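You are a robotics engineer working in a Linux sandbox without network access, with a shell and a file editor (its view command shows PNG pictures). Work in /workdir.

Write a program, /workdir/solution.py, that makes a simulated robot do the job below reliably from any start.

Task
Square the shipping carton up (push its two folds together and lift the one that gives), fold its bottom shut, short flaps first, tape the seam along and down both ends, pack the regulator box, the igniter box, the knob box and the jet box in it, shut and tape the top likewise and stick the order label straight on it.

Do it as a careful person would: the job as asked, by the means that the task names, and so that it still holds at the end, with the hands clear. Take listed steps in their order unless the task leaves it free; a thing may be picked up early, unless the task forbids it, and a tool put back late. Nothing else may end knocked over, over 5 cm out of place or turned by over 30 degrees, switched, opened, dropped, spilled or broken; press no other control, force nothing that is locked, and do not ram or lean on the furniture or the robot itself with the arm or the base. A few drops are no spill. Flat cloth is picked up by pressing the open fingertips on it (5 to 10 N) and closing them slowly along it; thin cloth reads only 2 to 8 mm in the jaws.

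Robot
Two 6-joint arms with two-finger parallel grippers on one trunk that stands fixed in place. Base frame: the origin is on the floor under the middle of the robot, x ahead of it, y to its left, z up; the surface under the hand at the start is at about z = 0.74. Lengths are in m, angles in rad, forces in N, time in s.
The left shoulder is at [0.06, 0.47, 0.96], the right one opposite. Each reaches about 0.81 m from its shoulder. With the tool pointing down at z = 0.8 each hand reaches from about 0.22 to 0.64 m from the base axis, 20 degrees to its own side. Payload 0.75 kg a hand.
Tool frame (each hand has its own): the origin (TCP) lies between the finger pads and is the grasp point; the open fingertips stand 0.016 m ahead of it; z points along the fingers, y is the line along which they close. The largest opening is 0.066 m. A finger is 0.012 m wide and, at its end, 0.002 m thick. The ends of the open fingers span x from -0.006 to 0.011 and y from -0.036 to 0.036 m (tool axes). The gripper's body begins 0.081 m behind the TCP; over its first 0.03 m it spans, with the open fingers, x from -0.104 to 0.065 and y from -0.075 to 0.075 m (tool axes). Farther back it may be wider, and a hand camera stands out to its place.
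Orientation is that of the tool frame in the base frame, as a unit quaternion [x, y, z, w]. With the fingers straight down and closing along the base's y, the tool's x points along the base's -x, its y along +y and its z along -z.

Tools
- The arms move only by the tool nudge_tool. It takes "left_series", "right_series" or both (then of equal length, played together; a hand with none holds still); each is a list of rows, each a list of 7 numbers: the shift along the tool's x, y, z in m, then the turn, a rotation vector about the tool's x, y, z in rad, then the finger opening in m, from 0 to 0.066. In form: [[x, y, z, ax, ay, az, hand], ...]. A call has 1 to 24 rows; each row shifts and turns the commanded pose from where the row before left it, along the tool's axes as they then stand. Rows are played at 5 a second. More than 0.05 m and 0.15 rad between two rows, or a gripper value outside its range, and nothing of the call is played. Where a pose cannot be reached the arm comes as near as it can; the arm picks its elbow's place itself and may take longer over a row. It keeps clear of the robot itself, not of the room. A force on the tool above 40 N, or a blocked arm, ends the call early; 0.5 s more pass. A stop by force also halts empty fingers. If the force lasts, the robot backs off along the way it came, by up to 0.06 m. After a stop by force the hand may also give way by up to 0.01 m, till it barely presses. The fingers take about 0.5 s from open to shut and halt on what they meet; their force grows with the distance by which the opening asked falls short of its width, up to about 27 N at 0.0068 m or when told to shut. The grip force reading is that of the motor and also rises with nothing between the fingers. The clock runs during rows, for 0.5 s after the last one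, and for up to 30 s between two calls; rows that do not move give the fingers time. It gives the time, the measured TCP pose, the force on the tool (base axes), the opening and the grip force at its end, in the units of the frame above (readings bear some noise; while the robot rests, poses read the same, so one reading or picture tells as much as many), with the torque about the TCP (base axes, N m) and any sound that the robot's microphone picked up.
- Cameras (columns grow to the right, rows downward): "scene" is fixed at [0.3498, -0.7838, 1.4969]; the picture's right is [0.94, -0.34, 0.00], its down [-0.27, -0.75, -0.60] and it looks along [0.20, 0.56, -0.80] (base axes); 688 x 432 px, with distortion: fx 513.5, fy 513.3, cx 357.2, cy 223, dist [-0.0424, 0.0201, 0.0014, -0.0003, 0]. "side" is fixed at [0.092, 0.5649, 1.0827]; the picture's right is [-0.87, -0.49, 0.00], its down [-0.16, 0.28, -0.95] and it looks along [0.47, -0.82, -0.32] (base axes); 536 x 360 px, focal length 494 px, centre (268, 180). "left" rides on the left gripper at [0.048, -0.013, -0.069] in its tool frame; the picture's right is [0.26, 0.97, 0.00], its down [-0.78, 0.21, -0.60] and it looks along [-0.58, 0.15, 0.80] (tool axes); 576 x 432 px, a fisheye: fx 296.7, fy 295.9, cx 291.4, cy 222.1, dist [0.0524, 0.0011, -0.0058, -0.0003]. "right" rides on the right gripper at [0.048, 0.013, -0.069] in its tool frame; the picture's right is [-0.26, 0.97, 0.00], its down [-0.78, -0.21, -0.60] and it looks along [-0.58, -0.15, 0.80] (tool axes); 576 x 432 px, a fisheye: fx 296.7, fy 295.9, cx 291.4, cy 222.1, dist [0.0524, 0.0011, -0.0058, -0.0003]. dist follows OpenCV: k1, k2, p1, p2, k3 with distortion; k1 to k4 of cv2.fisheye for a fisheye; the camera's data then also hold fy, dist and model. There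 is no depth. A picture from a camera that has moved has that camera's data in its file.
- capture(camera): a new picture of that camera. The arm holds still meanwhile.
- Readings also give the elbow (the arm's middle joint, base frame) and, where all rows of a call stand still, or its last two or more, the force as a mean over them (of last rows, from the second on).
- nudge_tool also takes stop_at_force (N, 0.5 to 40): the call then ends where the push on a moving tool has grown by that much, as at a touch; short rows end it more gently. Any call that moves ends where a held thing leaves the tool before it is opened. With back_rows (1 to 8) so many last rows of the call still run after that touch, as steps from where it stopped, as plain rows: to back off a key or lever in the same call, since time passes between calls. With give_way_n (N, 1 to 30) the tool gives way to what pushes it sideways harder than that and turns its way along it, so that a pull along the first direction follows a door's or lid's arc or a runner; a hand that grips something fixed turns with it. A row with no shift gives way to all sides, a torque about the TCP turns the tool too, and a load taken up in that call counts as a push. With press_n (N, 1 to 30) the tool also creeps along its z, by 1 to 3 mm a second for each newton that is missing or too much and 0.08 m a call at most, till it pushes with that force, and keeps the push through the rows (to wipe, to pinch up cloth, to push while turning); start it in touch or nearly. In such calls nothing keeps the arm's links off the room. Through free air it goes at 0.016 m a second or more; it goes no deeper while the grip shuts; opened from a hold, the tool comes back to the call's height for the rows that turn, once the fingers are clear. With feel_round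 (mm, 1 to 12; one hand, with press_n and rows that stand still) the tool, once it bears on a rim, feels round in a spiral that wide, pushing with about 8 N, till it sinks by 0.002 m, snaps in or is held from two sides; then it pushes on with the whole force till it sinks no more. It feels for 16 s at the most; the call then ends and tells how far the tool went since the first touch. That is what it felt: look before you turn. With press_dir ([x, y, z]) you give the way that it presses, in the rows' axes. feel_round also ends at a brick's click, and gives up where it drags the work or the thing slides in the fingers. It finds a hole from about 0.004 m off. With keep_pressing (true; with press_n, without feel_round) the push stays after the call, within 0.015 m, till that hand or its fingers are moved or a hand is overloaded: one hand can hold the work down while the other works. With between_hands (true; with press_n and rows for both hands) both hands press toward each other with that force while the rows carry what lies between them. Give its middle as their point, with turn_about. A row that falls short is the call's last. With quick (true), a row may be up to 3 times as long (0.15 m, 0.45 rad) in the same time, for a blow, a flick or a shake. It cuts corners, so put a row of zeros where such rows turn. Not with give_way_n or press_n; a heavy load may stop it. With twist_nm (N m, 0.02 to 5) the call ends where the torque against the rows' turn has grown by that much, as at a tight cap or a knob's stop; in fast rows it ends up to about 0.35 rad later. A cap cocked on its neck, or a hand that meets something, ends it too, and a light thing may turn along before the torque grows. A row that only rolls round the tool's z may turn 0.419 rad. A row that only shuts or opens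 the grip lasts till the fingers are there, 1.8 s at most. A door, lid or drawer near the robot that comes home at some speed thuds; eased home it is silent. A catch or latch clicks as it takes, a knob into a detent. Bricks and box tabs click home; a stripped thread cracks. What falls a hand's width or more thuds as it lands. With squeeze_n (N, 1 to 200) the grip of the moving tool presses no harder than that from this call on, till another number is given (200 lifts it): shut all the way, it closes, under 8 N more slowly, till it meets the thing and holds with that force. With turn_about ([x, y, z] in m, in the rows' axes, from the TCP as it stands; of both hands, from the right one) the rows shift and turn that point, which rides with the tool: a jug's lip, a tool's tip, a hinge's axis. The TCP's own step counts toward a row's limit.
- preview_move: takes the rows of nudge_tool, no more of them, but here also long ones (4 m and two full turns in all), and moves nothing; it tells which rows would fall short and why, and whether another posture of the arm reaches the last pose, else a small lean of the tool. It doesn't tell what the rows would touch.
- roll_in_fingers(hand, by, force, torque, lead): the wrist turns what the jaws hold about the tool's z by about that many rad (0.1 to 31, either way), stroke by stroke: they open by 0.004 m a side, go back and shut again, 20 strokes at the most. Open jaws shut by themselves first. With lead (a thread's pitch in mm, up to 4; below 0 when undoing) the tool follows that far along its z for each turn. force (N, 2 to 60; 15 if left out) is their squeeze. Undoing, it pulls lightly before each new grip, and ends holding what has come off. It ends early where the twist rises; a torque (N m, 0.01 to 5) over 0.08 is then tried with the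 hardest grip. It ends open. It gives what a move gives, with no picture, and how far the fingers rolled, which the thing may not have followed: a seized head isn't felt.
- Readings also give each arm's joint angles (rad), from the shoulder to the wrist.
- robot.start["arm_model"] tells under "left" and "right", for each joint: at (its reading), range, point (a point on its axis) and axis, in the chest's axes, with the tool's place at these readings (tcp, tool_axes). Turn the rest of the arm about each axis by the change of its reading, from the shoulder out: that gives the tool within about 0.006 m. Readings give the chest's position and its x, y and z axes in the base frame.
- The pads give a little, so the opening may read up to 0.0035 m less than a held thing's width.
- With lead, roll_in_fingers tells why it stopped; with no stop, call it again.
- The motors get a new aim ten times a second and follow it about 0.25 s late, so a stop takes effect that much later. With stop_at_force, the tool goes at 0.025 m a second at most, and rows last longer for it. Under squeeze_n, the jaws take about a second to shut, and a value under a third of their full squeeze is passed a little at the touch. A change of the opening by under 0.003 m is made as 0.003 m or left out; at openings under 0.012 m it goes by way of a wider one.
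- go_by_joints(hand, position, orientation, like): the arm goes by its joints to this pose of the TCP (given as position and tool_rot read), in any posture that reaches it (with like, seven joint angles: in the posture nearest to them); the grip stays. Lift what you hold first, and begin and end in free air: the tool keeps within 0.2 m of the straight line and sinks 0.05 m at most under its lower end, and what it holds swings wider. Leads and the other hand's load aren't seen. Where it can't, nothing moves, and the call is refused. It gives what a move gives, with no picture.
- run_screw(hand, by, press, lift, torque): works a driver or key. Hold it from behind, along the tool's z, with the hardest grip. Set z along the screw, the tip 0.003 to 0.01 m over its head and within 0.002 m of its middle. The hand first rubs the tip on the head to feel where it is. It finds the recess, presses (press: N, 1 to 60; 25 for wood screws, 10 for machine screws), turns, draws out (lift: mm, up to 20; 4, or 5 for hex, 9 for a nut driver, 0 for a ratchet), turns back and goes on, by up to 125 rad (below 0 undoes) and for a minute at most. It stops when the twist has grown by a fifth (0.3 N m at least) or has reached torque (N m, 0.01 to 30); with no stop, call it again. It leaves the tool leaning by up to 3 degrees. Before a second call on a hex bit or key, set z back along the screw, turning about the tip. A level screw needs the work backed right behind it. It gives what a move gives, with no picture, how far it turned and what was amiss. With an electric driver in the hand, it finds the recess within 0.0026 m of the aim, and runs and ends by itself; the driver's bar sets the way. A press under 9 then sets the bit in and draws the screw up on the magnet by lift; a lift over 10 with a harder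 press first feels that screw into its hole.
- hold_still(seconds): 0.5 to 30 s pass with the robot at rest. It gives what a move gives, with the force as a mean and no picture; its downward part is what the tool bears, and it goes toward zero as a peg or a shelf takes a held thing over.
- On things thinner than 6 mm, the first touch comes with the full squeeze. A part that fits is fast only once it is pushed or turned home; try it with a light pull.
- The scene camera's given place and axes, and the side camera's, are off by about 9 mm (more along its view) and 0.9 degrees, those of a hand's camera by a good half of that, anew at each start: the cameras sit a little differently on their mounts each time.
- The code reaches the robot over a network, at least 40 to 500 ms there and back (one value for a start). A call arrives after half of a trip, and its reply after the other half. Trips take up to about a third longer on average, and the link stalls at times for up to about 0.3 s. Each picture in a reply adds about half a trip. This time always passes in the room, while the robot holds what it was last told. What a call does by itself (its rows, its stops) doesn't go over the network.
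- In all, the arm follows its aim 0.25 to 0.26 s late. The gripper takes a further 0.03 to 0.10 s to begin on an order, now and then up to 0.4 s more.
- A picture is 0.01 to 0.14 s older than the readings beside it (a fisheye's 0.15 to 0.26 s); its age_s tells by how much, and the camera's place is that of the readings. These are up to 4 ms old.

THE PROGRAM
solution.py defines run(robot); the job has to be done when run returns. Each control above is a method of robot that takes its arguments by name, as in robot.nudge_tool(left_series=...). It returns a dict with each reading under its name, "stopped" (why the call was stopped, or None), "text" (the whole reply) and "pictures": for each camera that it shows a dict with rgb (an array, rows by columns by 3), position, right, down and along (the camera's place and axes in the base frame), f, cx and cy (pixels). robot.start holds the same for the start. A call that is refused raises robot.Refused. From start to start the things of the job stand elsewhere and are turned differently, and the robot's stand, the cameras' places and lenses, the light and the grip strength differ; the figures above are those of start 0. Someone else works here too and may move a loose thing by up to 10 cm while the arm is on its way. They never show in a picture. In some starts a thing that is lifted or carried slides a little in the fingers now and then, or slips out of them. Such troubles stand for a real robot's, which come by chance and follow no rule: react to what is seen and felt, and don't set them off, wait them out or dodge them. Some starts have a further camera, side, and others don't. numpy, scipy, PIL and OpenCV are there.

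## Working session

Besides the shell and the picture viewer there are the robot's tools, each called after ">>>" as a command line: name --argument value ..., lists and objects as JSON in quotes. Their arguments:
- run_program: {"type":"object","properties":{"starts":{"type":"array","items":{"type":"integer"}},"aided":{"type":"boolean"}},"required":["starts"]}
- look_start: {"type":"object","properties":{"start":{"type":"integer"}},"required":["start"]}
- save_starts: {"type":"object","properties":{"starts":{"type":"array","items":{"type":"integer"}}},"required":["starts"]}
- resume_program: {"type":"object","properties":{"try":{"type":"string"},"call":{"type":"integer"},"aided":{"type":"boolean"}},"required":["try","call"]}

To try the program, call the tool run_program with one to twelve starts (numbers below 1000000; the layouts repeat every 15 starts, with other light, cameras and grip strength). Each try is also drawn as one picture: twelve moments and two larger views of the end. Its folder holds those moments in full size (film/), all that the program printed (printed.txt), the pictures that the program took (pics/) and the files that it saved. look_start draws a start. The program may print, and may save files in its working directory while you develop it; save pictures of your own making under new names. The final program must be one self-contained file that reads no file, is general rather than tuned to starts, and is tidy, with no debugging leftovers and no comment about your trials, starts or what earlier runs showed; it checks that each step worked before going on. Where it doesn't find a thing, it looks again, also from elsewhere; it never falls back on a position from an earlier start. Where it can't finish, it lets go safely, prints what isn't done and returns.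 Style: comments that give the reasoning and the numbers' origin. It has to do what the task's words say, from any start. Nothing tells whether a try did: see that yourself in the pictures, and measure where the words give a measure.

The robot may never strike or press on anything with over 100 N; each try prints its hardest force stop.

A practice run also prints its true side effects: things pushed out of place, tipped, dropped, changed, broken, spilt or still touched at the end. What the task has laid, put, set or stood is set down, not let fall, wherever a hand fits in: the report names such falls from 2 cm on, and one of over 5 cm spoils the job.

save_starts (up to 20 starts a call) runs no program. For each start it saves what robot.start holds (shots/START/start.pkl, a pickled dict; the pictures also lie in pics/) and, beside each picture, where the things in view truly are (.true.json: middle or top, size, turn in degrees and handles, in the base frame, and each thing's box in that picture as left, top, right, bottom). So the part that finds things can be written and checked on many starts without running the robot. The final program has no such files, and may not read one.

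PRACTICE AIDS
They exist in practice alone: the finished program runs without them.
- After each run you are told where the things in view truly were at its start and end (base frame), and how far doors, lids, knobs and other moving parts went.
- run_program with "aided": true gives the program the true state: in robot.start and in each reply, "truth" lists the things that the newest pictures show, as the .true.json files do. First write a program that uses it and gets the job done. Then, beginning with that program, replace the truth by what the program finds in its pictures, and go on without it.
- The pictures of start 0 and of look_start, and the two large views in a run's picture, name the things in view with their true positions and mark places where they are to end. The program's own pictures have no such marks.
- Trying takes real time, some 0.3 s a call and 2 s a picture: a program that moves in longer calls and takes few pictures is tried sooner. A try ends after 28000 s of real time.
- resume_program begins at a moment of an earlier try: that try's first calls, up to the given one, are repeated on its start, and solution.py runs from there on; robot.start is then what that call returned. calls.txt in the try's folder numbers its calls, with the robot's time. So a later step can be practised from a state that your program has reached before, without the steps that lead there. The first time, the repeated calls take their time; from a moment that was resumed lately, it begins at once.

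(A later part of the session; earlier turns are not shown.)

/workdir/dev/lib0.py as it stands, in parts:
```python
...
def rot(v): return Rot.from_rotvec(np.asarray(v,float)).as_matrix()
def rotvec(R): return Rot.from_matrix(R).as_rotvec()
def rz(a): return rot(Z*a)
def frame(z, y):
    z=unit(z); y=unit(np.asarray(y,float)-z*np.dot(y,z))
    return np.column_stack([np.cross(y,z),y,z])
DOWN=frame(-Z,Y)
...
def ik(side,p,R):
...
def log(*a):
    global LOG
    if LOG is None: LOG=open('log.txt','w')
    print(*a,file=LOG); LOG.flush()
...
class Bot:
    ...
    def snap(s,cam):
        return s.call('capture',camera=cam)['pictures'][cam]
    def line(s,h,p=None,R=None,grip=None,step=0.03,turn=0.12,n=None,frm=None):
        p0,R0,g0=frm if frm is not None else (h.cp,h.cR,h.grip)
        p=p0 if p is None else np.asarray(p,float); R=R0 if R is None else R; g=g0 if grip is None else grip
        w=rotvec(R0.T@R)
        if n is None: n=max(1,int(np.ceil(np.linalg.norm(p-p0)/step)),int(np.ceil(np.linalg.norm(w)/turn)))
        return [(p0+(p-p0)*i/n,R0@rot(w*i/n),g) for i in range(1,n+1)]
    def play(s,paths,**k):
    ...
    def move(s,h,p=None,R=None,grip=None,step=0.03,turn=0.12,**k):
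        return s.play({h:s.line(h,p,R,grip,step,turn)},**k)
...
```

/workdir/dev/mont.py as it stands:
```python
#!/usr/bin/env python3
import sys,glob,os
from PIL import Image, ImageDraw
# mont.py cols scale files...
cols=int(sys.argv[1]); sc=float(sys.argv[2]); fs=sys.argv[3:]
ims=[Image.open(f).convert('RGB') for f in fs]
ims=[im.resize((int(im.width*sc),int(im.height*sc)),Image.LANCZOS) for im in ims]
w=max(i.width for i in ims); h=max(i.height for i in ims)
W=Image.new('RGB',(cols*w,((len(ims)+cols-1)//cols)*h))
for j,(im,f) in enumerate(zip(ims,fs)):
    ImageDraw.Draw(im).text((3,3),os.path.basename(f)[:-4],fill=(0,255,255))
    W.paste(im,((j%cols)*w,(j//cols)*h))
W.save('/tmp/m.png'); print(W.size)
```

View /tmp/m.png

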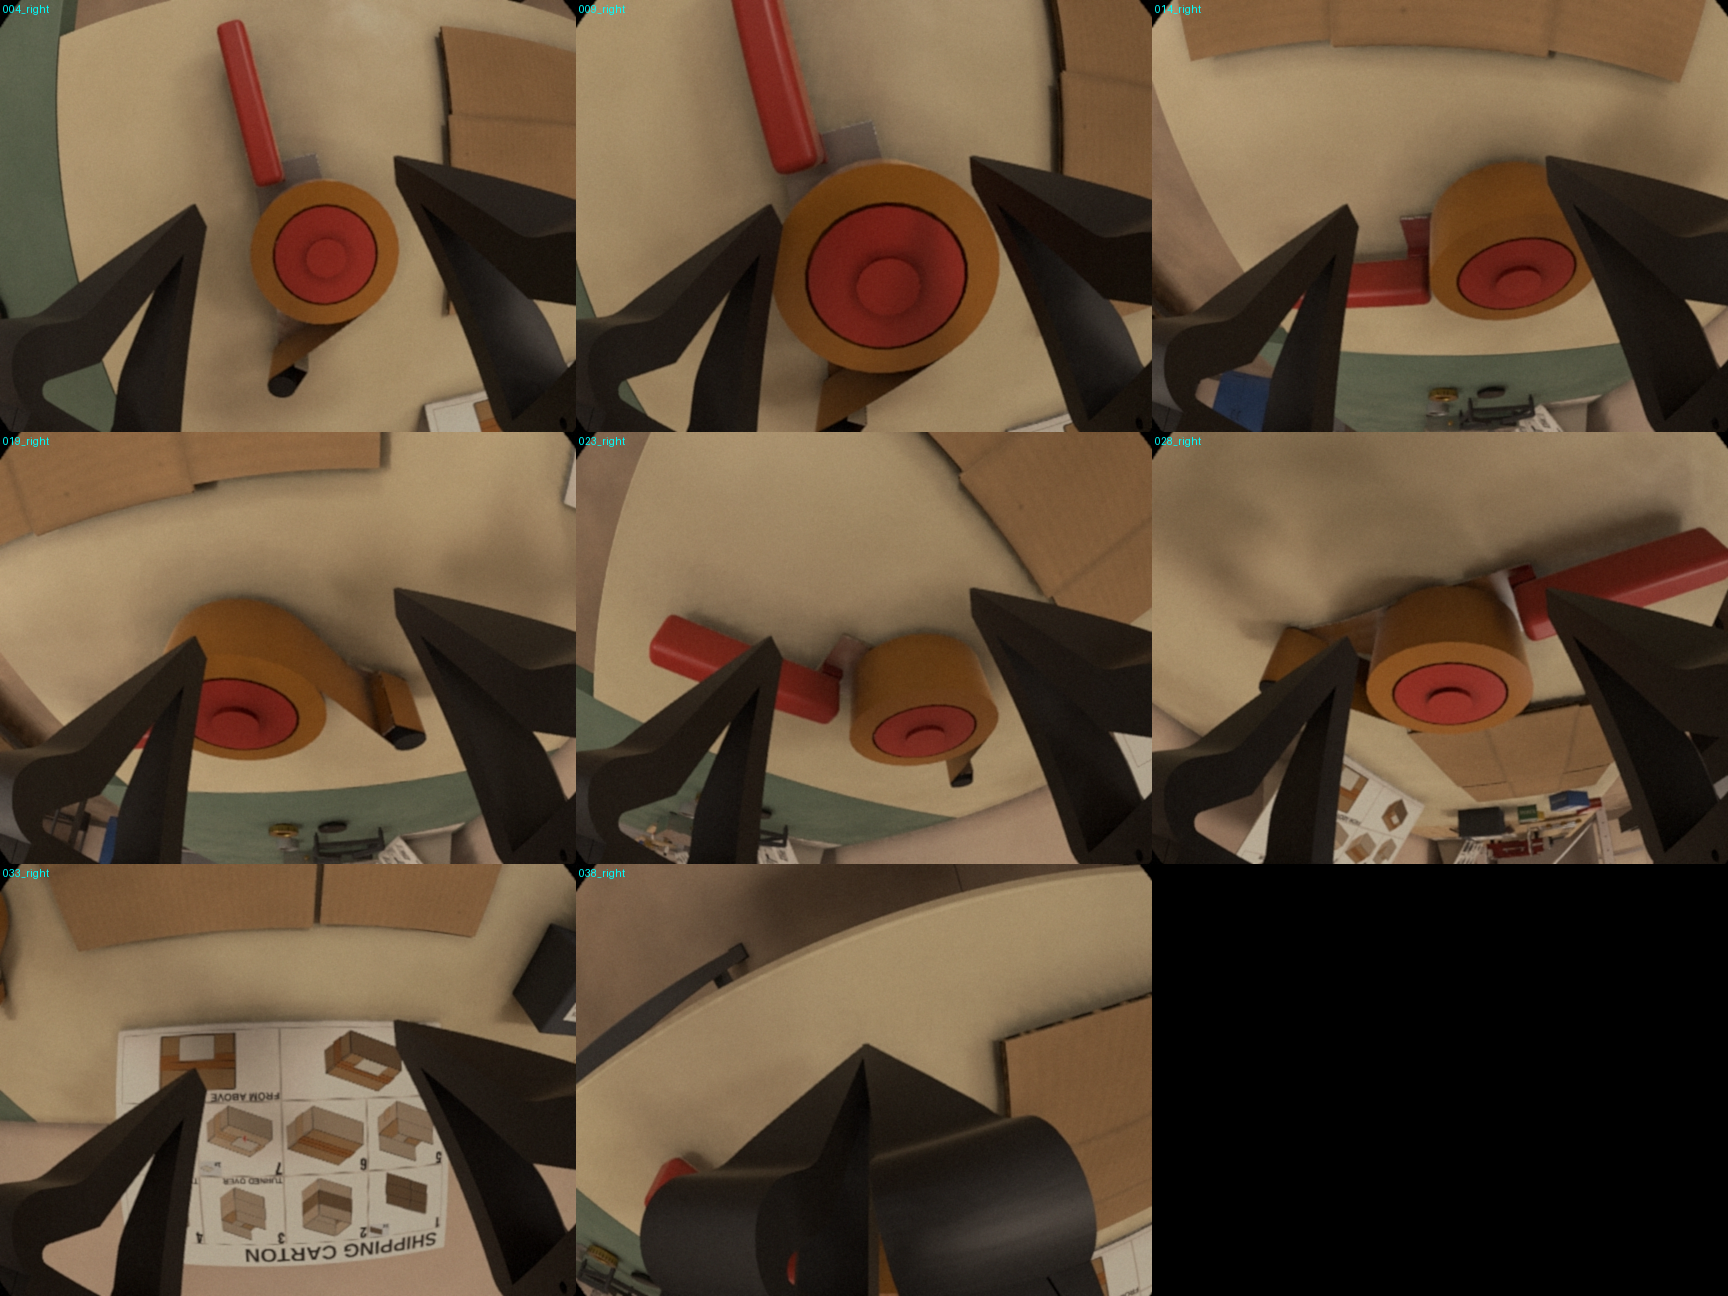

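```bash
cd /workdir/runs/003_start4/pics; python3 -c "
from PIL import Image, ImageEnhance
W=Image.new('RGB',(1500,1000))
for j,(f,b) in enumerate([('004_right',(230,290,350,410)),('019_right',(320,215,440,335)),('028_right',(90,160,210,280)),('009_right',(200,312,320,432))]):
    im=Image.open(f+'.png').crop(b).resize((500,500),Image.BICUBIC); im=im.point(lambda v:255*(v/200)**0.7); W.paste(im,((j%3)*500,(j//3)*500))
for j,(f,b) in enumerate([('4',(560,325,620,385)),('6',(560,290,620,350))]):
    im=Image.open(f'/workdir/shots/{f}/pics/000_scene.png').crop(b).resize((500,500),Image.BICUBIC); im=im.point(lambda v:255*(v/220)**0.7); W.paste(im,(500+j*500,500))
W.save('/tmp/m.png')"
```

```text
(no output)
```

View /tmp/m.png

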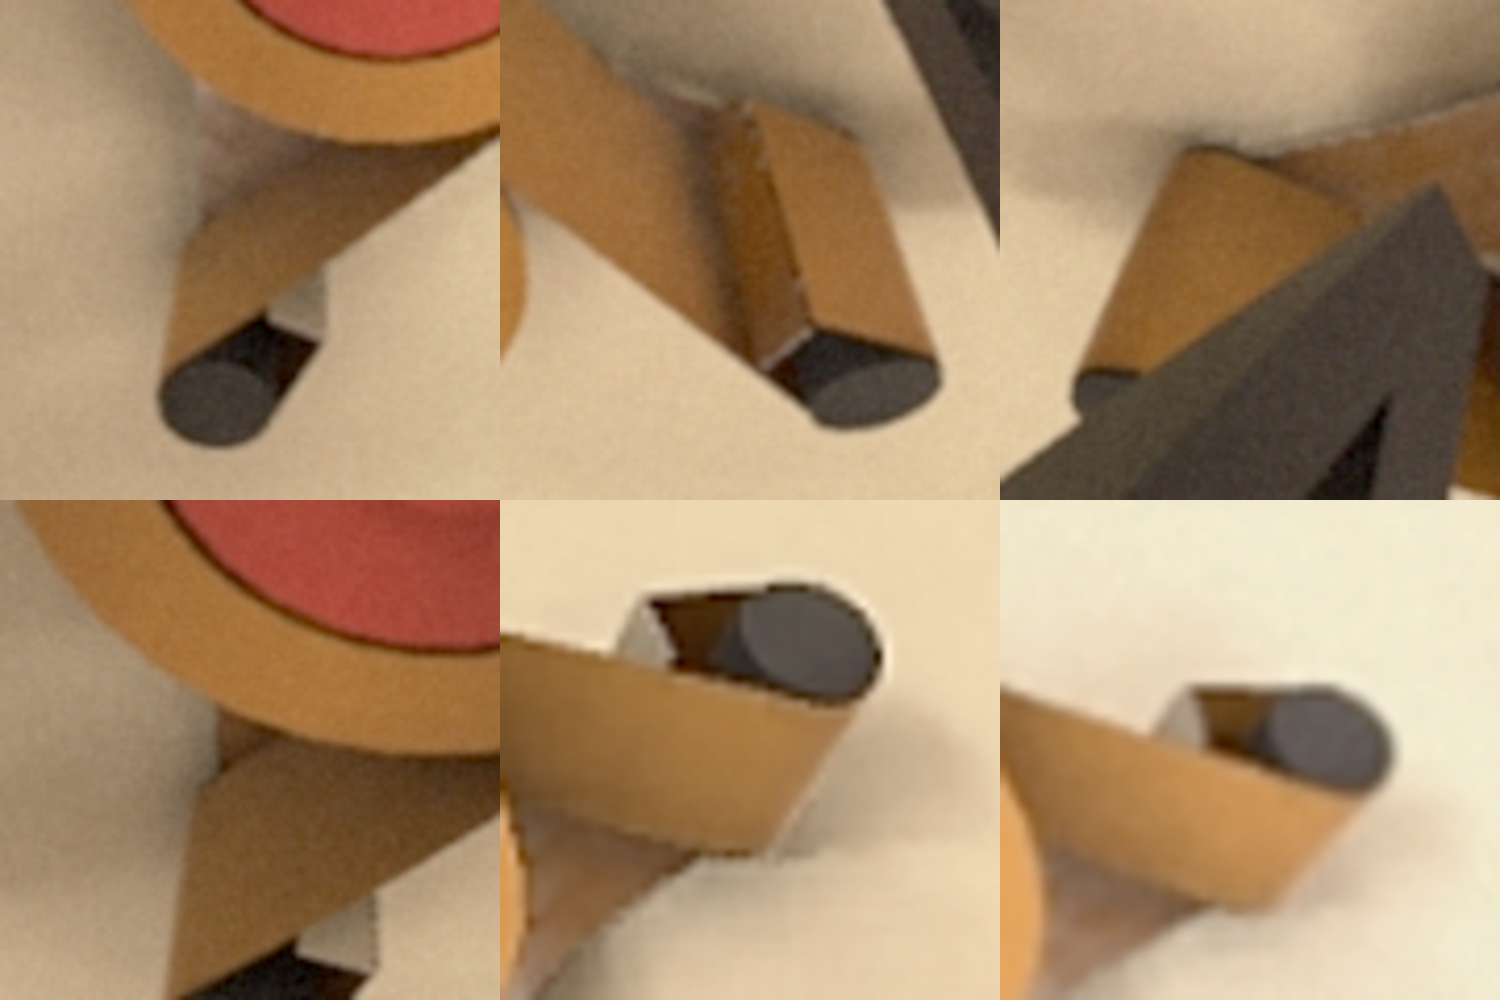

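```bash
cd /workdir/dev && cat > e2.py <<'E'
def run(robot):
    b=Bot(robot); h=b.R
    def jq(t=''):
        q=min(ik(h.side,h.cp,h.cR),key=lambda q:np.abs(q-h.q).sum()); log('      ',t,'dq deg',np.degrees(h.q-q).round(2))
    b.move(h,(0.45,-0.35,0.9),DOWN); jq()
    b.move(h,h.cp+Z*0.05,step=0.03); jq('up fast')
    b.move(h); jq('rest'); b.play({h:b.line(h,n=10)}); jq('rest')
    b.move(h,h.cp-Z*0.05); jq('down')
    b.move(h,h.cp+Z*0.05,step=0.005); jq('up slow')
    b.move(h,h.cp-Z*0.05,step=0.005); jq('down slow')
    for i in range(8):
        b.move(h,h.cp+Z*0.005); jq('inc up')
    for i in range(6):
        b.move(h,h.cp-Z*0.005); jq('inc down')
    b.move(h,h.cp-Z*0.05); jq('down')
    for d in (X,-X,Y,-Y):
        b.move(h,h.cp+d*0.08,step=0.01); jq(str(d))
    b.move(h,(0.35,-0.47,0.80),grip=0.0)
    b.move(h,(0.35,-0.47,0.758),step=0.01)
    for i in range(5):
        b.move(h,h.cp-Z*0.0015); jq('press')
    b.play({h:b.line(h,n=10)}); jq('rest')
    b.move(h,h.cp+Z*0.05)
E
./mk lib0.py e2.py
```

```text
(no output)
```

>>> run_program --starts '[4]'

```text
start 4: the program ran to its end; ended at 48 s after 35 calls; force stops 0; side effects: none; picture: runs/004_start4/film.png
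truly, at the start (base frame, m): shipping carton middle [0.504, -0.134, 0.742], turned -90.0 degrees; regulator box middle [0.425, 0.059, 0.759], turned 41.0 degrees; shipping carton inside top [0.459, -0.134, 0.828], turned -90.0 degrees; igniter box middle [0.354, 0.223, 0.755], turned -17.0 degrees; knob box middle [0.532, 0.149, 0.759], turned 177.0 degrees; jet box middle [0.513, 0.256, 0.753], turned 31.0 degrees; order label middle [0.624, 0.142, 0.815], turned -90.0 degrees; shipping carton left bottom flap middle [0.414, -0.098, 0.749], turned to 0.0 degrees (shut 90.0, open 0.0); shipping carton front bottom flap middle [0.41, -0.134, 0.742], turned to 0.0 degrees (shut 90.0, open 0.0); shipping carton left wall middle [0.504, -0.098, 0.749], turned to 2.0 degrees (shut 90.0, open 0.0); shipping carton back bottom flap middle [0.41, -0.303, 0.752], turned to 0.0 degrees (shut 90.0, open 0.0); shipping carton right bottom flap middle [0.414, -0.339, 0.745], turned to -0.0 degrees (shut 90.0, open 0.0); shipping carton back wall middle [0.504, -0.303, 0.752], turned to 178.0 degrees (shut 90.0, open 0.0); shipping carton left top flap middle [0.594, -0.098, 0.749], turned to 0.0 degrees (shut 90.0, open 0.0); shipping carton front top flap middle [0.598, -0.134, 0.742], turned to 0.0 degrees (shut 90.0, open 0.0); shipping carton right wall middle [0.504, -0.339, 0.745], turned to 2.0 degrees (shut 90.0, open 0.0)
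truly, at the end (base frame, m): shipping carton middle [0.504, -0.134, 0.742], turned -90.0 degrees; regulator box middle [0.425, 0.059, 0.759], turned 41.0 degrees; shipping carton inside top [0.459, -0.134, 0.828], turned -90.0 degrees; igniter box middle [0.354, 0.223, 0.755], turned -17.0 degrees; knob box middle [0.532, 0.149, 0.759], turned 177.0 degrees; jet box middle [0.513, 0.256, 0.753], turned 31.0 degrees; order label middle [0.624, 0.142, 0.815], turned -90.0 degrees; shipping carton right bottom flap middle [0.414, -0.339, 0.745], turned to -0.0 degrees (shut 90.0, open 0.0); shipping carton back bottom flap middle [0.41, -0.303, 0.752], turned to 0.0 degrees (shut 90.0, open 0.0); red tape gun middle [0.523, -0.56, 0.769], turned 10.0 degrees; shipping carton back wall middle [0.504, -0.303, 0.752], turned to 178.0 degrees (shut 90.0, open 0.0); shipping carton right top flap middle [0.594, -0.339, 0.745], turned to -0.0 degrees (shut 90.0, open 0.0); shipping carton back top flap middle [0.598, -0.303, 0.752], turned to 0.0 degrees (shut 90.0, open 0.0); shipping carton front bottom flap middle [0.41, -0.134, 0.742], turned to 0.0 degrees (shut 90.0, open 0.0); shipping carton left bottom flap middle [0.414, -0.098, 0.749], turned to 0.0 degrees (shut 90.0, open 0.0); shipping carton left wall middle [0.504, -0.098, 0.749], turned to 2.0 degrees (shut 90.0, open 0.0)
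truly, parts that move: shipping carton left bottom flap turns from 90 (shut) to 0 (open) degrees: 0 at the start, 0 to 0 on the way, 0 at the end; shipping carton front bottom flap turns from 90 (shut) to 0 (open) degrees: 0 at the start, 0 to 0 on the way, 0 at the end; shipping carton left wall turns from 90 (shut) to 0 (open) degrees: 2 at the start, 2 to 2 on the way, 2 at the end; shipping carton back bottom flap turns from 90 (shut) to 0 (open) degrees: 0 at the start, 0 to 0 on the way, 0 at the end; shipping carton right bottom flap turns from 90 (shut) to 0 (open) degrees: -0 at the start, -0 to -0 on the way, -0 at the end; shipping carton back wall turns from 90 (shut) to 0 (open) degrees: 178 at the start, 178 to 178 on the way, 178 at the end; shipping carton left top flap turns from 90 (shut) to 0 (open) degrees: 0 at the start, 0 to 0 on the way, 0 at the end; shipping carton front top flap turns from 90 (shut) to 0 (open) degrees: 0 at the start, 0 to 0 on the way, 0 at the end
```

```bash
cd /workdir/runs; cd $(ls | tail -1); paste - - < log.txt | sed 's/  */ /g; s/gap.*dq deg/ /' | cut -c1-200
```

```text
1 r cmd [ 0.45 -0.35 0.9 ] err [0.5 3.8 7.9] rot [ 0.7 -0.5 -0.1] F [1.2 0.3 3.1]   [ 0.2 -0.68 -0.52 0.57 0.65 -0.09]
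2 r cmd [ 0.45 -0.35 0.95] err [ -3.1 1.2 -12.6] rot [ 0.1 2.1 -0.1] F [-0.9 -0.6 -3.7]   [-0.03 1.51 0.5 0.69 0.01 -0.2 ]
3 r cmd [ 0.45 -0.35 0.95] err [ -3.1 1.1 -12.1] rot [ 0.1 2.1 -0.1] F [-0.96 -0.1 -4.35]   [-0.03 1.4 0.39 0.69 0.07 -0.2 ]
4 r cmd [ 0.45 -0.35 0.95] err [ -2.3 1.3 -10.7] rot [ 0.1 1.8 -0.1] F [-0.27 0.15 -3.47]   [-0.09 1.4 0.22 0.69 0.07 -0.2 ]
5 r cmd [ 0.45 -0.35 0.9 ] err [1.7 2.1 8.5] rot [ 0.8 -0.5 -0.2] F [0.7 0.4 3.8]   [-0.09 -0.68 -0.75 0.69 0.82 -0.2 ]
6 r cmd [ 0.45 -0.35 0.95] err [ -3.7 0.6 -12.9] rot [ 0.1 1.9 -0.1] F [-0.7 0. -4.7]   [-0.09 1.4 0.62 0.69 0.01 -0.32]
7 r cmd [ 0.45 -0.35 0.9 ] err [1.7 1.7 6.7] rot [ 0.8 -0.5 -0.1] F [1.3 0. 3.6]   [-0.09 -0.62 -0.47 0.69 0.36 -0.43]
8 r cmd [ 0.45 -0.35 0.905] err [0.5 1.6 1.1] rot [ 0.7 -0.2 -0.1] F [-2.4 -0.4 -0.2]   [-0.09 -0.21 -0.02 0.69 -0.2 -0.43]
9 r cmd [ 0.45 -0.35 0.91] err [-2.3 0.5 -4.1] rot [ 0.5 0.7 -0. ] F [-4.7 -0.8 -1.7]   [-0.09 0.18 0.44 0.69 -0.14 -0.43]
10 r cmd [ 0.45 -0.35 0.915] err [-3.5 0.4 -7.9] rot [ 0.3 1.1 -0. ] F [-3.9 -1.7 -2.5]   [-0.09 0.57 0.74 0.69 -0.31 -0.43]
11 r cmd [ 0.45 -0.35 0.92] err [ -4.4 -0.1 -10.8] rot [ 0.2 1.6 -0. ] F [-2. -0.6 -3.4]   [-0.09 0.94 0.83 0.69 -0.26 -0.43]
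12 r cmd [ 0.45 -0.35 0.925] err [ -5.2 -0.3 -14.1] rot [ 0.1 1.9 -0. ] F [-0.9 -0.1 -4.5]   [-0.09 1.3 0.94 0.69 -0.32 -0.43]
13 r cmd [ 0.45 -0.35 0.93] err [ -4.4 0.1 -13.7] rot [ 0.1 1.9 -0. ] F [-0.5 -0.1 -4.2]   [-0.09 1.47 0.77 0.69 -0.21 -0.43]
14 r cmd [ 0.45 -0.35 0.935] err [ -3.8 0.4 -13. ] rot [ 0.1 1.9 -0. ] F [-0.7 -0.5 -4.2]   [-0.09 1.51 0.57 0.69 -0.11 -0.43]
15 r cmd [ 0.45 -0.35 0.94] err [ -3.7 0.1 -13.3] rot [ 0.1 1.9 -0. ] F [-0.7 0.1 -3.6]   [-0.09 1.43 0.66 0.69 -0.06 -0.43]
16 r cmd [ 0.45 -0.35 0.935] err [-2.7 0.7 -8.1] rot [ 0.2 1.6 -0. ] F [ 2.1 2. -1.3]   [-0.09 1.11 0.11 0.69 0.41 -0.43]
17 r cmd [ 0.45 -0.35 0.93] err [ 0.4 1.3 -3.1] rot [ 0.3 0.8 -0. ] F [7.2 1. 0.5]   [-0.09 0.78 -0.43 0.69 0.42 -0.43]
18 r cmd [ 0.45 -0.35 0.925] err [ 0.5 1.3 -0.5] rot [ 0.5 0.5 -0. ] F [4.8 2.2 1.6]   [-0.2 0.44 -0.5 0.69 0.37 -0.43]
19 r cmd [ 0.45 -0.35 0.92] err [1.1 1.6 2.9] rot [ 0.7 0.1 -0.1] F [3.8 2.2 2.1]   [-0.2 0.08 -0.6 0.69 0.55 -0.43]
20 r cmd [ 0.45 -0.35 0.915] err [1.1 1.6 5.3] rot [ 0.7 -0.2 -0.1] F [2. 0.5 2.1]   [-0.2 -0.29 -0.58 0.69 0.61 -0.43]
21 r cmd [ 0.45 -0.35 0.91] err [1.4 1.6 7.4] rot [ 0.8 -0.5 -0.1] F [1.6 0.6 2.4]   [-0.2 -0.67 -0.54 0.69 0.55 -0.43]
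22 r cmd [ 0.45 -0.35 0.86] err [1.8 1.6 6.9] rot [ 0.8 -0.3 -0.2] F [1.6 0.4 2.3]   [-0.2 -0.71 -0.42 0.69 0.53 -0.43]
23 r cmd [ 0.53 -0.35 0.86] err [-2.7 1.4 1.3] rot [ 0.7 0.2 -0.1] F [-8.5 -2.4 -1. ]   [ 0. -0.46 0.65 0.8 0.06 -0.23]
24 r cmd [ 0.45 -0.35 0.86] err [ 0.1 0.1 -7.8] rot [ 0.2 1.5 -0. ] F [ 7.6 1.8 -2. ]   [-0.32 1.58 -0.82 0.8 0.64 -0.72]
25 r cmd [ 0.45 -0.27 0.86] err [-1.9 -1.2 1.8] rot [ 0.6 0.1 -0.1] F [-6.3 -4. -0.6]   [-0.34 -0.63 0.65 0.69 -0.11 -0.56]
26 r cmd [ 0.45 -0.35 0.86] err [-2.1 2.3 -8.6] rot [ 0.2 1.5 -0.1] F [ 7.5 2.4 -1.1]   [ 0.09 1.41 -0.36 0.8 0.35 -0.32]
27 r cmd [ 0.35 -0.47 0.8 ] err [-0.2 5.9 -4.1] rot [0.8 1. 0.1] F [ 6. 0.8 -3. ] gap 0.0 16.1	28 r cmd [ 0.35 -0.47 0.758] err [3.8 5.1 3.9] rot [ 0.8 -0.7 -0. ] F [ 1.8 -0.5 2.2] gap 0.0 16.2
29 r cmd [ 0.35 -0.47 0.7565] err [3.7 5.2 3.3] rot [ 0.8 -0.7 -0. ] F [2.3 0.5 3. ]   [ 0.4 -0.5 -0.25 1.89 0.14 -1.32]
30 r cmd [ 0.35 -0.47 0.755] err [3.6 5.1 3.2] rot [ 0.8 -0.8 -0. ] F [2.1 0.5 2.8]   [ 0.4 -0.52 -0.24 1.89 0.04 -1.38]
31 r cmd [ 0.35 -0.47 0.7535] err [3.1 4.5 3.4] rot [ 0.8 -0.7 -0. ] F [1. 0.6 3. ]   [ 0.29 -0.53 -0.12 1.89 0.16 -1.38]
32 r cmd [ 0.35 -0.47 0.752] err [2.7 4.7 4.2] rot [ 0.8 -0.6 -0. ] F [-0.2 -0.3 8.4]   [ 0.29 -0.72 -0.11 1.89 0.33 -1.38]
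33 r cmd [ 0.35 -0.47 0.7505] err [2.8 4.6 5.6] rot [ 0.8 -0.7 -0. ] F [-1.9 -1. 13.3]   [ 0.29 -1.02 -0.1 1.89 0.51 -1.49]
34 r cmd [ 0.35 -0.47 0.7505] err [2.8 4.5 5.5] rot [ 0.8 -0.7 -0. ] F [-1.67 -0.39 16.88]   [ 0.29 -1.02 -0.1 1.89 0.45 -1.49]
35 r cmd [ 0.35 -0.47 0.8005] err [-5.4 2.9 -7.7] rot [ 1. 1.3 -0. ] F [ 1.2 0.4 -3.8] gap 0.0 16.5	
```

```bash
cd /workdir/dev && cat > cam0.py <<'E'
class Cam:
    def __init__(s,d):
        s.rgb=d.get('rgb'); s.p=np.array(d['position'],float)
        U,_,V=np.linalg.svd(np.column_stack([d['right'],d['down'],d['along']])); s.R=U@V
        s.f=np.array([d['f'],d.get('fy',d['f'])]); s.c=np.array([d['cx'],d['cy']],float)
        s.dist=np.array(d.get('dist',np.zeros(5)),float); s.fish=d.get('model')=='fisheye'
    def bend(s,v):
        if s.fish:
            r=np.hypot(v[...,0],v[...,1])+1e-12; t=np.arctan2(r,v[...,2]); k=s.dist; t2=np.minimum(t*t,2.2)
            return v[...,:2]*(t*(1+t2*(k[0]+t2*(k[1]+t2*(k[2]+t2*k[3]))))/r)[...,None]
        z=np.maximum(v[...,2],1e-3); x,y=v[...,0]/z,v[...,1]/z; k1,k2,p1,p2,k3=s.dist; r2=np.minimum(x*x+y*y,1.5)
        g=1+r2*(k1+r2*(k2+r2*k3))
        return np.stack([x*g+2*p1*x*y+p2*(r2+2*x*x),y*g+p1*(r2+2*y*y)+2*p2*x*y],-1)
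    def pix(s,P): return s.bend((np.asarray(P,float)-s.p)@s.R)*s.f+s.c
    def ray(s,uv):
        m=(np.asarray(uv,float)-s.c)/s.f; a=m.copy()
        def vec(a):
            if s.fish:
                t=np.linalg.norm(a,axis=-1,keepdims=True)+1e-12
                return np.concatenate([a*np.sin(t)/t,np.cos(t)],-1)
            v=np.concatenate([a,np.ones_like(a[...,:1])],-1); return v/np.linalg.norm(v,axis=-1,keepdims=True)
        for _ in range(12): a=a+(m-s.bend(vec(a)))*0.9
        return vec(a)@s.R.T
    def hit(s,uv,z):
        d=s.ray(uv); return s.p+d*((z-s.p[2])/d[...,2:])
    def top(s,x0,x1,y0,y1,z,res):
        xs=np.arange(x1,x0,-res); ys=np.arange(y1,y0,-res)
        P=np.stack(np.broadcast_arrays(xs[:,None],ys[None,:],z),-1); uv=s.pix(P).astype(np.float32)
        return cv2.remap(s.rgb,uv[...,0],uv[...,1],cv2.INTER_CUBIC)
def loadcam(f):
    f=f[:-4] if f.endswith('.png') else f
    d=json.load(open(f+'.json')); d['rgb']=cv2.imread(f+'.png')[...,::-1].copy(); return Cam(d)
E
cat lib0.py cam0.py > L.py
cat > /tmp/t.py <<'E'
import sys; sys.path.insert(0,'/workdir/dev')
from L import *
ims=[]
for i in [0,1,4,12,13,8]:
    c=loadcam(f'/workdir/shots/{i}/pics/000_scene'); r=0.002
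    im=c.top(0.15,0.9,-0.8,0.5,0.74,r)
    for x in np.arange(0.2,0.9,0.1): cv2.line(im,(0,int((0.9-x)/r)),(999,int((0.9-x)/r)),(0,255,255),1) if 0 else [cv2.circle(im,(int((0.5-y)/r),int((0.9-x)/r)),1,(0,255,255),-1) for y in np.arange(-0.7,0.5,0.1)]
    cv2.circle(im,(250,250),4,(0,0,255),-1); cv2.putText(im,str(i),(5,20),0,0.7,(0,255,255),2)
    ims.append(im)
cv2.imwrite('/tmp/m.png',np.vstack([np.hstack(ims[k:k+2]) for k in (0,2,4)])[...,::-1])
E
python3 /tmp/t.py
```

```text
(no output)
```

View /tmp/m.png

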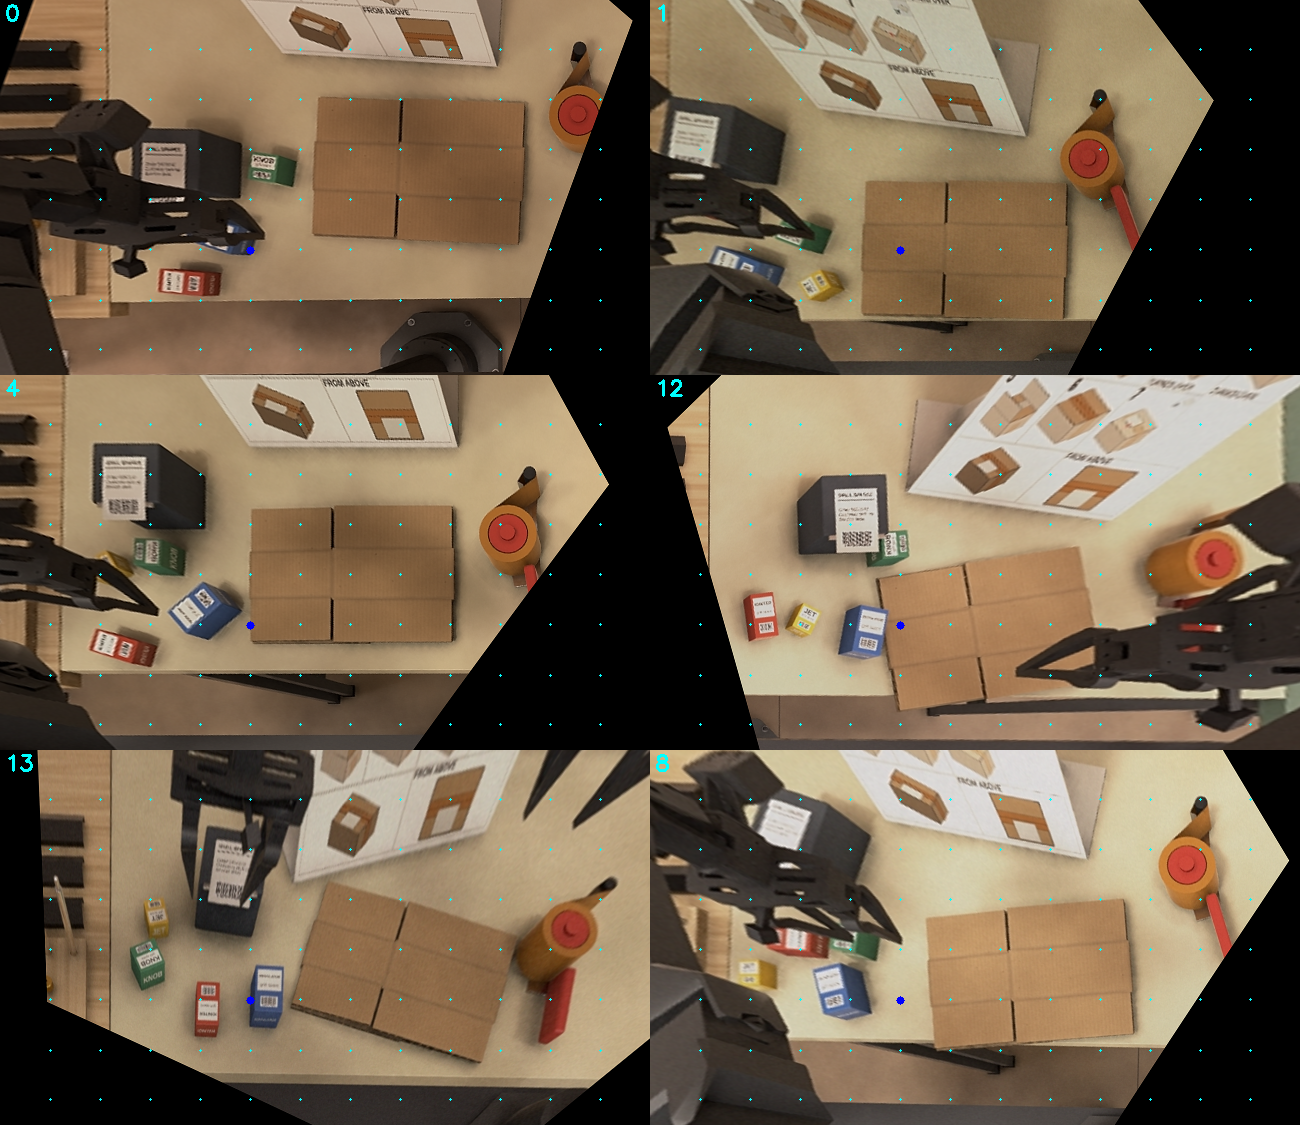

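```bash
cd /workdir/dev && cat > lib1.py <<'E'
def tips(h,t=None):
    return h.p+h.R@np.array([0,0,0.016] if t is None else t)
def servo(b,goals,n=2,tol=0.0015,step=0.02,turn=0.1,gain=0.8,**k):
    """goals: {hand:(p,R,grip)}: go there, keeping the present offset between command and reading, then correct."""
    for it in range(n+1):
        paths={}; err=0
        for h,(p,R,g) in goals.items():
            e=np.asarray(p)-h.p; w=rotvec(R@h.R.T); err=max(err,np.linalg.norm(e),np.linalg.norm(w)*0.1)
            G=1.0 if it==0 else gain
            off=h.cp+e*G-p; off*=min(1,0.035/(np.linalg.norm(off)+1e-9))
            paths[h]=(p+off,rot(w*G)@h.cR,g)
        if it and err<tol: break
        m=max(len(b.line(h,*v,step=step,turn=turn)) for h,v in paths.items())
        r=b.play({h:b.line(h,*v,n=m) for h,v in paths.items()},**k)
        if r['stopped']: return r
    return r
def cstate(b,tag=''):
    t=b.truth; c=t.get('carton')
    s=' '.join(f"{''.join(w[0] for w in k.split())}={v['now']:.0f}" for k,v in sorted(t.items()) if 'now' in v)
    log('   >>',tag,c and (c['centre'],c['yaw'],c['tilt']),s)
def brief(b,tag=''):
    log('   >>',tag,'L',b.L.p,b.L.F,'R',b.R.p,b.R.F)
E
cat > e3.py <<'E'
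def run(robot):
    b=Bot(robot); L,R=b.L,b.R
    c=b.truth['carton']; a=np.radians(c['yaw']); u=np.array([np.cos(a),np.sin(a),0]); v=np.cross(Z,u); O=np.array([*c['centre'][:2],0.74])
    def RL(t): t=np.radians(t); return frame(-Z*np.cos(t)+u*np.sin(t),v)
    def RR(t): t=np.radians(t); return frame(-Z*np.cos(t)-u*np.sin(t),-u)
    tl=np.array([0,0,0.016]); tr=np.array([0,-0.034,0.016])
    PL=O-u*0.135; PR=O+u*0.30
    log(RL(20),ik('left',PL+Z*0.1,RL(20)),ik('left',PL+Z*0.1,RL(20)@rz(np.pi)))
    gl=lambda P,t:(P-RL(t)@tl,RL(t),0.066)
    gr=lambda P,t:(P-RR(t)@tr,RR(t),0.066)
    servo(b,{L:gl(PL+Z*0.12,25),R:gr(PR+Z*0.12,30)},0,step=0.03)
    servo(b,{L:gl(PL+Z*0.02,25),R:gr(PR+Z*0.02,30)},1)
    servo(b,{L:gl(PL+Z*0.005,25),R:gr(PR+Z*0.002,30)},2)
    for cam in('scene','left','right','side'): b.snap(cam)
    for d in (0.007,0.014):
        servo(b,{L:gl(PL+Z*0.005+u*d,25),R:gr(PR+Z*0.002-u*d,30)},0,step=0.003); cstate(b)
    b.snap('right');b.snap('scene')
    H=O+u*0.12
    for an in (4,8,12,18,25,32,40,48):
        t=np.radians(an); P=H+(u*np.cos(t)+Z*np.sin(t))*0.160-Z*0.004
        servo(b,{R:gr(P,30+an/6)},0,step=0.004); cstate(b,an); brief(b)
        if an in(12,32,48): b.snap('right'); b.snap('scene')
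E
./mk lib0.py cam0.py lib1.py e3.py
```

```text
(no output)
```

>>> run_program --starts '[8]' --aided true

```text
start 8: the program ran to its end; ended at 27 s after 26 calls; force stops 0; side effects: spares right is still touched; spares left is still touched; picture: runs/005_start8/film.png
truly, at the start (base frame, m): shipping carton middle [0.439, -0.166, 0.742], turned -84.0 degrees; regulator box middle [0.401, 0.112, 0.759], turned -75.0 degrees; shipping carton inside top [0.395, -0.171, 0.828], turned -84.0 degrees; igniter box middle [0.501, 0.209, 0.755], turned 177.0 degrees; knob box middle [0.501, 0.091, 0.759], turned -97.0 degrees; jet box middle [0.434, 0.291, 0.753], turned -87.0 degrees; order label middle [0.668, 0.168, 0.815], turned -108.0 degrees; shipping carton left wall middle [0.436, -0.132, 0.749], turned to 2.0 degrees (shut 90.0, open 0.0); shipping carton left bottom flap middle [0.346, -0.14, 0.749], turned to 0.0 degrees (shut 90.0, open 0.0); shipping carton front bottom flap middle [0.346, -0.176, 0.742], turned to 0.0 degrees (shut 90.0, open 0.0); shipping carton left top flap middle [0.525, -0.123, 0.749], turned to 0.0 degrees (shut 90.0, open 0.0); shipping carton back wall middle [0.456, -0.336, 0.752], turned to 178.0 degrees (shut 90.0, open 0.0); shipping carton front top flap middle [0.532, -0.157, 0.742], turned to 0.0 degrees (shut 90.0, open 0.0); shipping carton back bottom flap middle [0.363, -0.345, 0.752], turned to 0.0 degrees (shut 90.0, open 0.0); shipping carton right wall middle [0.459, -0.371, 0.745], turned to 2.0 degrees (shut 90.0, open 0.0); shipping carton right bottom flap middle [0.37, -0.379, 0.745], turned to -0.0 degrees (shut 90.0, open 0.0)
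truly, at the end (base frame, m): shipping carton middle [0.44, -0.163, 0.786], turned -84.0 degrees; regulator box middle [0.401, 0.112, 0.759], turned -75.0 degrees; shipping carton inside top [0.392, -0.135, 0.866], turned -84.0 degrees; igniter box middle [0.501, 0.209, 0.755], turned 177.0 degrees; knob box middle [0.501, 0.091, 0.759], turned -97.0 degrees; jet box middle [0.434, 0.291, 0.753], turned -87.0 degrees; order label middle [0.668, 0.168, 0.815], turned -108.0 degrees; shipping carton right wall middle [0.459, -0.351, 0.864], turned to 2.0 degrees (shut 90.0, open 0.0); shipping carton back wall middle [0.456, -0.316, 0.858], turned to 178.0 degrees (shut 90.0, open 0.0); shipping carton left wall middle [0.436, -0.128, 0.779], turned to 2.0 degrees (shut 90.0, open 0.0); shipping carton right top flap middle [0.549, -0.342, 0.864], turned to 0.6 degrees (shut 90.0, open 0.0); shipping carton right bottom flap middle [0.37, -0.36, 0.864], turned to -0.0 degrees (shut 90.0, open 0.0); shipping carton back top flap middle [0.549, -0.307, 0.858], turned to -0.3 degrees (shut 90.0, open 0.0); shipping carton back bottom flap middle [0.362, -0.326, 0.858], turned to 0.0 degrees (shut 90.0, open 0.0); shipping carton left bottom flap middle [0.347, -0.137, 0.779], turned to 0.0 degrees (shut 90.0, open 0.0); shipping carton left top flap middle [0.526, -0.118, 0.78], turned to -0.7 degrees (shut 90.0, open 0.0)
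truly, parts that move: shipping carton left wall turns from 90 (shut) to 0 (open) degrees: 2 at the start, 2 to 2 on the way, 2 at the end; shipping carton left bottom flap turns from 90 (shut) to 0 (open) degrees: 0 at the start, 0 to 0 on the way, 0 at the end; shipping carton front bottom flap turns from 90 (shut) to 0 (open) degrees: 0 at the start, 0 to 0 on the way, 0 at the end; shipping carton left top flap turns from 90 (shut) to 0 (open) degrees: 0 at the start, -0.8 to 0 on the way, -0.7 at the end; shipping carton back wall turns from 90 (shut) to 0 (open) degrees: 178 at the start, 178 to 178 on the way, 178 at the end; shipping carton front top flap turns from 90 (shut) to 0 (open) degrees: 0 at the start, 0 to 0 on the way, 0 at the end; shipping carton back bottom flap turns from 90 (shut) to 0 (open) degrees: 0 at the start, 0 to 0 on the way, 0 at the end; shipping carton right wall turns from 90 (shut) to 0 (open) degrees: 2 at the start, 2 to 2 on the way, 2 at the end
```

```bash
cd /workdir/runs; cd $(ls | tail -1); sed 's/  */ /g' log.txt | cut -c1-170 | grep -v '^ >>  L'; ../../dev/mont.py 4 0.65 $(ls pics/*.png | tail -n +5)
```

```text
[[-0.0982 0.9945 0.0358]
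 [ 0.9345 0.1045 -0.3401]
 [-0.342 -0. -0.9397]] [array([ 0.8812, 0.8958, 0.9218, 0.2207, 1.0402, -0.6697]), array([ 0.8812, 0.8958, 0.9218, -2.9209, -1.0402, 2.4719])] [array([0.8812, 0.8958, 0.9
1 l cmd [ 0.4242 -0.025 0.8745] err [-2.9818 1.1147 2.3991] rot [0.3 0.1 0.2] F [-6. 6. 0.4] gap 0.0661 0.1
1 r cmd [ 0.4681 -0.443 0.8909] err [-2.9169 3.3292 1.8436] rot [ 0.3 -0.1 -0.1] F [-6.7 2. -0.5] gap 0.0661 0.1
2 l cmd [ 0.4272 -0.0261 0.7721] err [ 0.4363 -3.8706 8.2982] rot [-0.5 -0.5 -0.3] F [ 1.5 -2.9 1.8] gap 0.0661 0.0
2 r cmd [ 0.471 -0.4464 0.789 ] err [0.6661 3.2584 5.7872] rot [ 0.6 -0.4 0.2] F [-0.9 0.6 2.5] gap 0.0661 0.1
3 l cmd [ 0.4244 -0.0221 0.7674] err [ 0.0708 -3.4589 5.8174] rot [-0.3 -0.4 -0.4] F [ 1. -2.5 1.8] gap 0.0661 0.0
3 r cmd [ 0.4682 -0.4463 0.7859] err [2.3326 2.9017 4.7421] rot [ 0.6 -0.7 0.2] F [0.6 0.3 2.8] gap 0.0661 0.0
4 l cmd [ 0.4241 -0.0216 0.7537] err [ 0.289 -2.5442 5.7165] rot [-0.2 -0.1 -0.3] F [ 0.4 -0.8 1.9] gap 0.0661 0.0
4 r cmd [ 0.4658 -0.4459 0.7681] err [2.7156 2.5309 4.9857] rot [ 0.6 -0.7 -0.1] F [ 1.9 -0.9 2.3] gap 0.0661 0.1
9 l cmd [ 0.4246 -0.0294 0.7538] err [1.5754 2.6322 4.6156] rot [ 0. -0.1 -0. ] F [-6.8 11. 8.4] gap 0.0661 0.1
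9 r cmd [ 0.4647 -0.4386 0.7679] err [ 4.1304 -5.0016 4.9292] rot [ 0.5 -0.7 -0.7] F [ 2. -6.8 8.6] gap 0.0661 0.1
 >> ([0.439, -0.166, 0.742], -84.0, 0) bbf=0 btf=0 bw=178 lbf=0 ltf=0 lw=2 rbf=-0 rtf=-0 rw=2
10 l cmd [ 0.4241 -0.0416 0.7549] err [2.8302 1.7702 4.1146] rot [ 0.2 -0.3 0.2] F [-7.3 10.6 2.1] gap 0.0661 0.0
10 r cmd [ 0.4625 -0.4241 0.7679] err [ 5.2768 -8.2957 4.5728] rot [ 0. -1.2 -0.9] F [ 2.6 -9. 9.5] gap 0.0661 0.1
 >> ([0.439, -0.168, 0.742], -84.0, 0) bbf=0 btf=0 bw=178 lbf=0 ltf=0 lw=2 rbf=-0 rtf=-0 rw=2
13 r cmd [ 0.4607 -0.4148 0.7737] err [ 4.4535 -14.9861 -0.792 ] rot [-0.8 -1. -1. ] F [ 4.6 -13.4 0.1] gap 0.0661 0.2
 >> 4 ([0.441, -0.165, 0.742], -85.0, 0) bbf=0 btf=0 bw=178 fbf=0 lbf=0 ltf=0 lw=2 rbf=-0 rw=2
 >> L [ 0.43 -0.0372 0.7588] [-6.6 14.9 9.9] R [ 0.4652 -0.4298 0.7729] [ 4.6 -13.4 0.1]
14 r cmd [ 0.4615 -0.4073 0.7904] err [ 0.5143 -19.7761 -10.8068] rot [-1.2 -0. -0.9] F [ 6.6 -18.6 -4.2] gap 0.0661 0.3
 >> 8 ([0.442, -0.162, 0.744], -86.0, 1) bbf=0 btf=-0 bw=178 fbf=0 lbf=0 ltf=-1 lw=2 rbf=-0 rw=2
 >> L [ 0.4332 -0.0339 0.759 ] [-5.8 17.3 10.7] R [ 0.462 -0.4271 0.7796] [ 6.6 -18.6 -4.2]
15 r cmd [ 0.4653 -0.401 0.8117] err [ -1.2606 -24.5306 -12.5587] rot [-1.7 0.4 -1.4] F [ 2.2 -21.6 -2.6] gap 0.0661 0.3
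 >> 12 ([0.443, -0.161, 0.75], -86.0, 4) bbf=0 btf=-0 bw=178 fbf=0 lbf=0 ltf=-1 lw=2 rbf=-0 rw=2
 >> L [ 0.4339 -0.033 0.7591] [-6.8 19.4 11.1] R [ 0.464 -0.4255 0.7991] [ 2.2 -21.6 -2.6]
18 r cmd [ 0.4666 -0.3925 0.8299] err [ 0.3597 -26.6446 -10.1378] rot [-1.7 0.3 -2.1] F [ 0.1 -9.8 -4. ] gap 0.0661 0.0
 >> 18 ([0.445, -0.16, 0.758], -85.0, 7) bbf=0 btf=-0 bw=178 lbf=0 ltf=-1 lw=2 rbf=-0 rtf=1 rw=2
 >> L [ 0.4346 -0.0328 0.7588] [-2.3 8.5 8.4] R [ 0.467 -0.4191 0.8198] [ 0.1 -9.8 -4. ]
19 r cmd [ 0.4643 -0.3839 0.8461] err [ -3.1399 -0.6285 -10.2898] rot [ 0.4 1.2 -0.4] F [ 2.5 -2.4 -4.8] gap 0.0661 0.0
 >> 25 ([0.443, -0.163, 0.772], -84.0, 14) bbf=0 btf=-0 bw=178 lbf=0 ltf=-1 lw=2 rbf=-0 rtf=1 rw=2
 >> L [ 0.4301 -0.038 0.7592] [-3.1 7.6 3.5] R [ 0.4612 -0.3845 0.8358] [ 2.5 -2.4 -4.8]
20 r cmd [ 0.4669 -0.4013 0.8638] err [ -5.0345 3.5759 -12.293 ] rot [1.2 1.9 0.3] F [-0.6 0.2 -4.5] gap 0.0661 0.1
 >> 32 ([0.44, -0.166, 0.773], -84.0, 15) bbf=0 btf=-0 bw=178 lbf=0 ltf=-1 lw=2 rbf=-0 rtf=1 rw=2
 >> L [ 0.4262 -0.0413 0.7593] [-2.7 3.8 2.9] R [ 0.4619 -0.3977 0.8515] [-0.6 0.2 -4.5]
23 r cmd [ 0.4675 -0.3932 0.8843] err [ -4.2376 -0.3064 -12.5763] rot [ 0.6 1.8 -0.1] F [ 0.5 -1.6 -4.5] gap 0.0661 0.1
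 >> 40 ([0.44, -0.165, 0.778], -84.0, 18) bbf=0 btf=-0 bw=178 lbf=0 ltf=-1 lw=2 rbf=-0 rtf=1 rw=2
 >> L [ 0.4262 -0.0414 0.7591] [-2.4 4.7 3.6] R [ 0.4633 -0.3935 0.8717] [ 0.5 -1.6 -4.5]
24 r cmd [ 0.4652 -0.3747 0.901 ] err [ -2.4011 -1.4384 -11.7202] rot [ 0.2 1.1 -0.2] F [ 4.2 -0.3 -3.7] gap 0.0661 0.0
 >> 48 ([0.44, -0.163, 0.786], -84.0, 22) bbf=0 btf=-0 bw=178 lbf=0 ltf=-1 lw=2 rbf=-0 rtf=1 rw=2
 >> L [ 0.4264 -0.0414 0.7591] [-2.9 4.8 3.8] R [ 0.4628 -0.3761 0.8893] [ 4.2 -0.3 -3.7]
(1788, 840)
```

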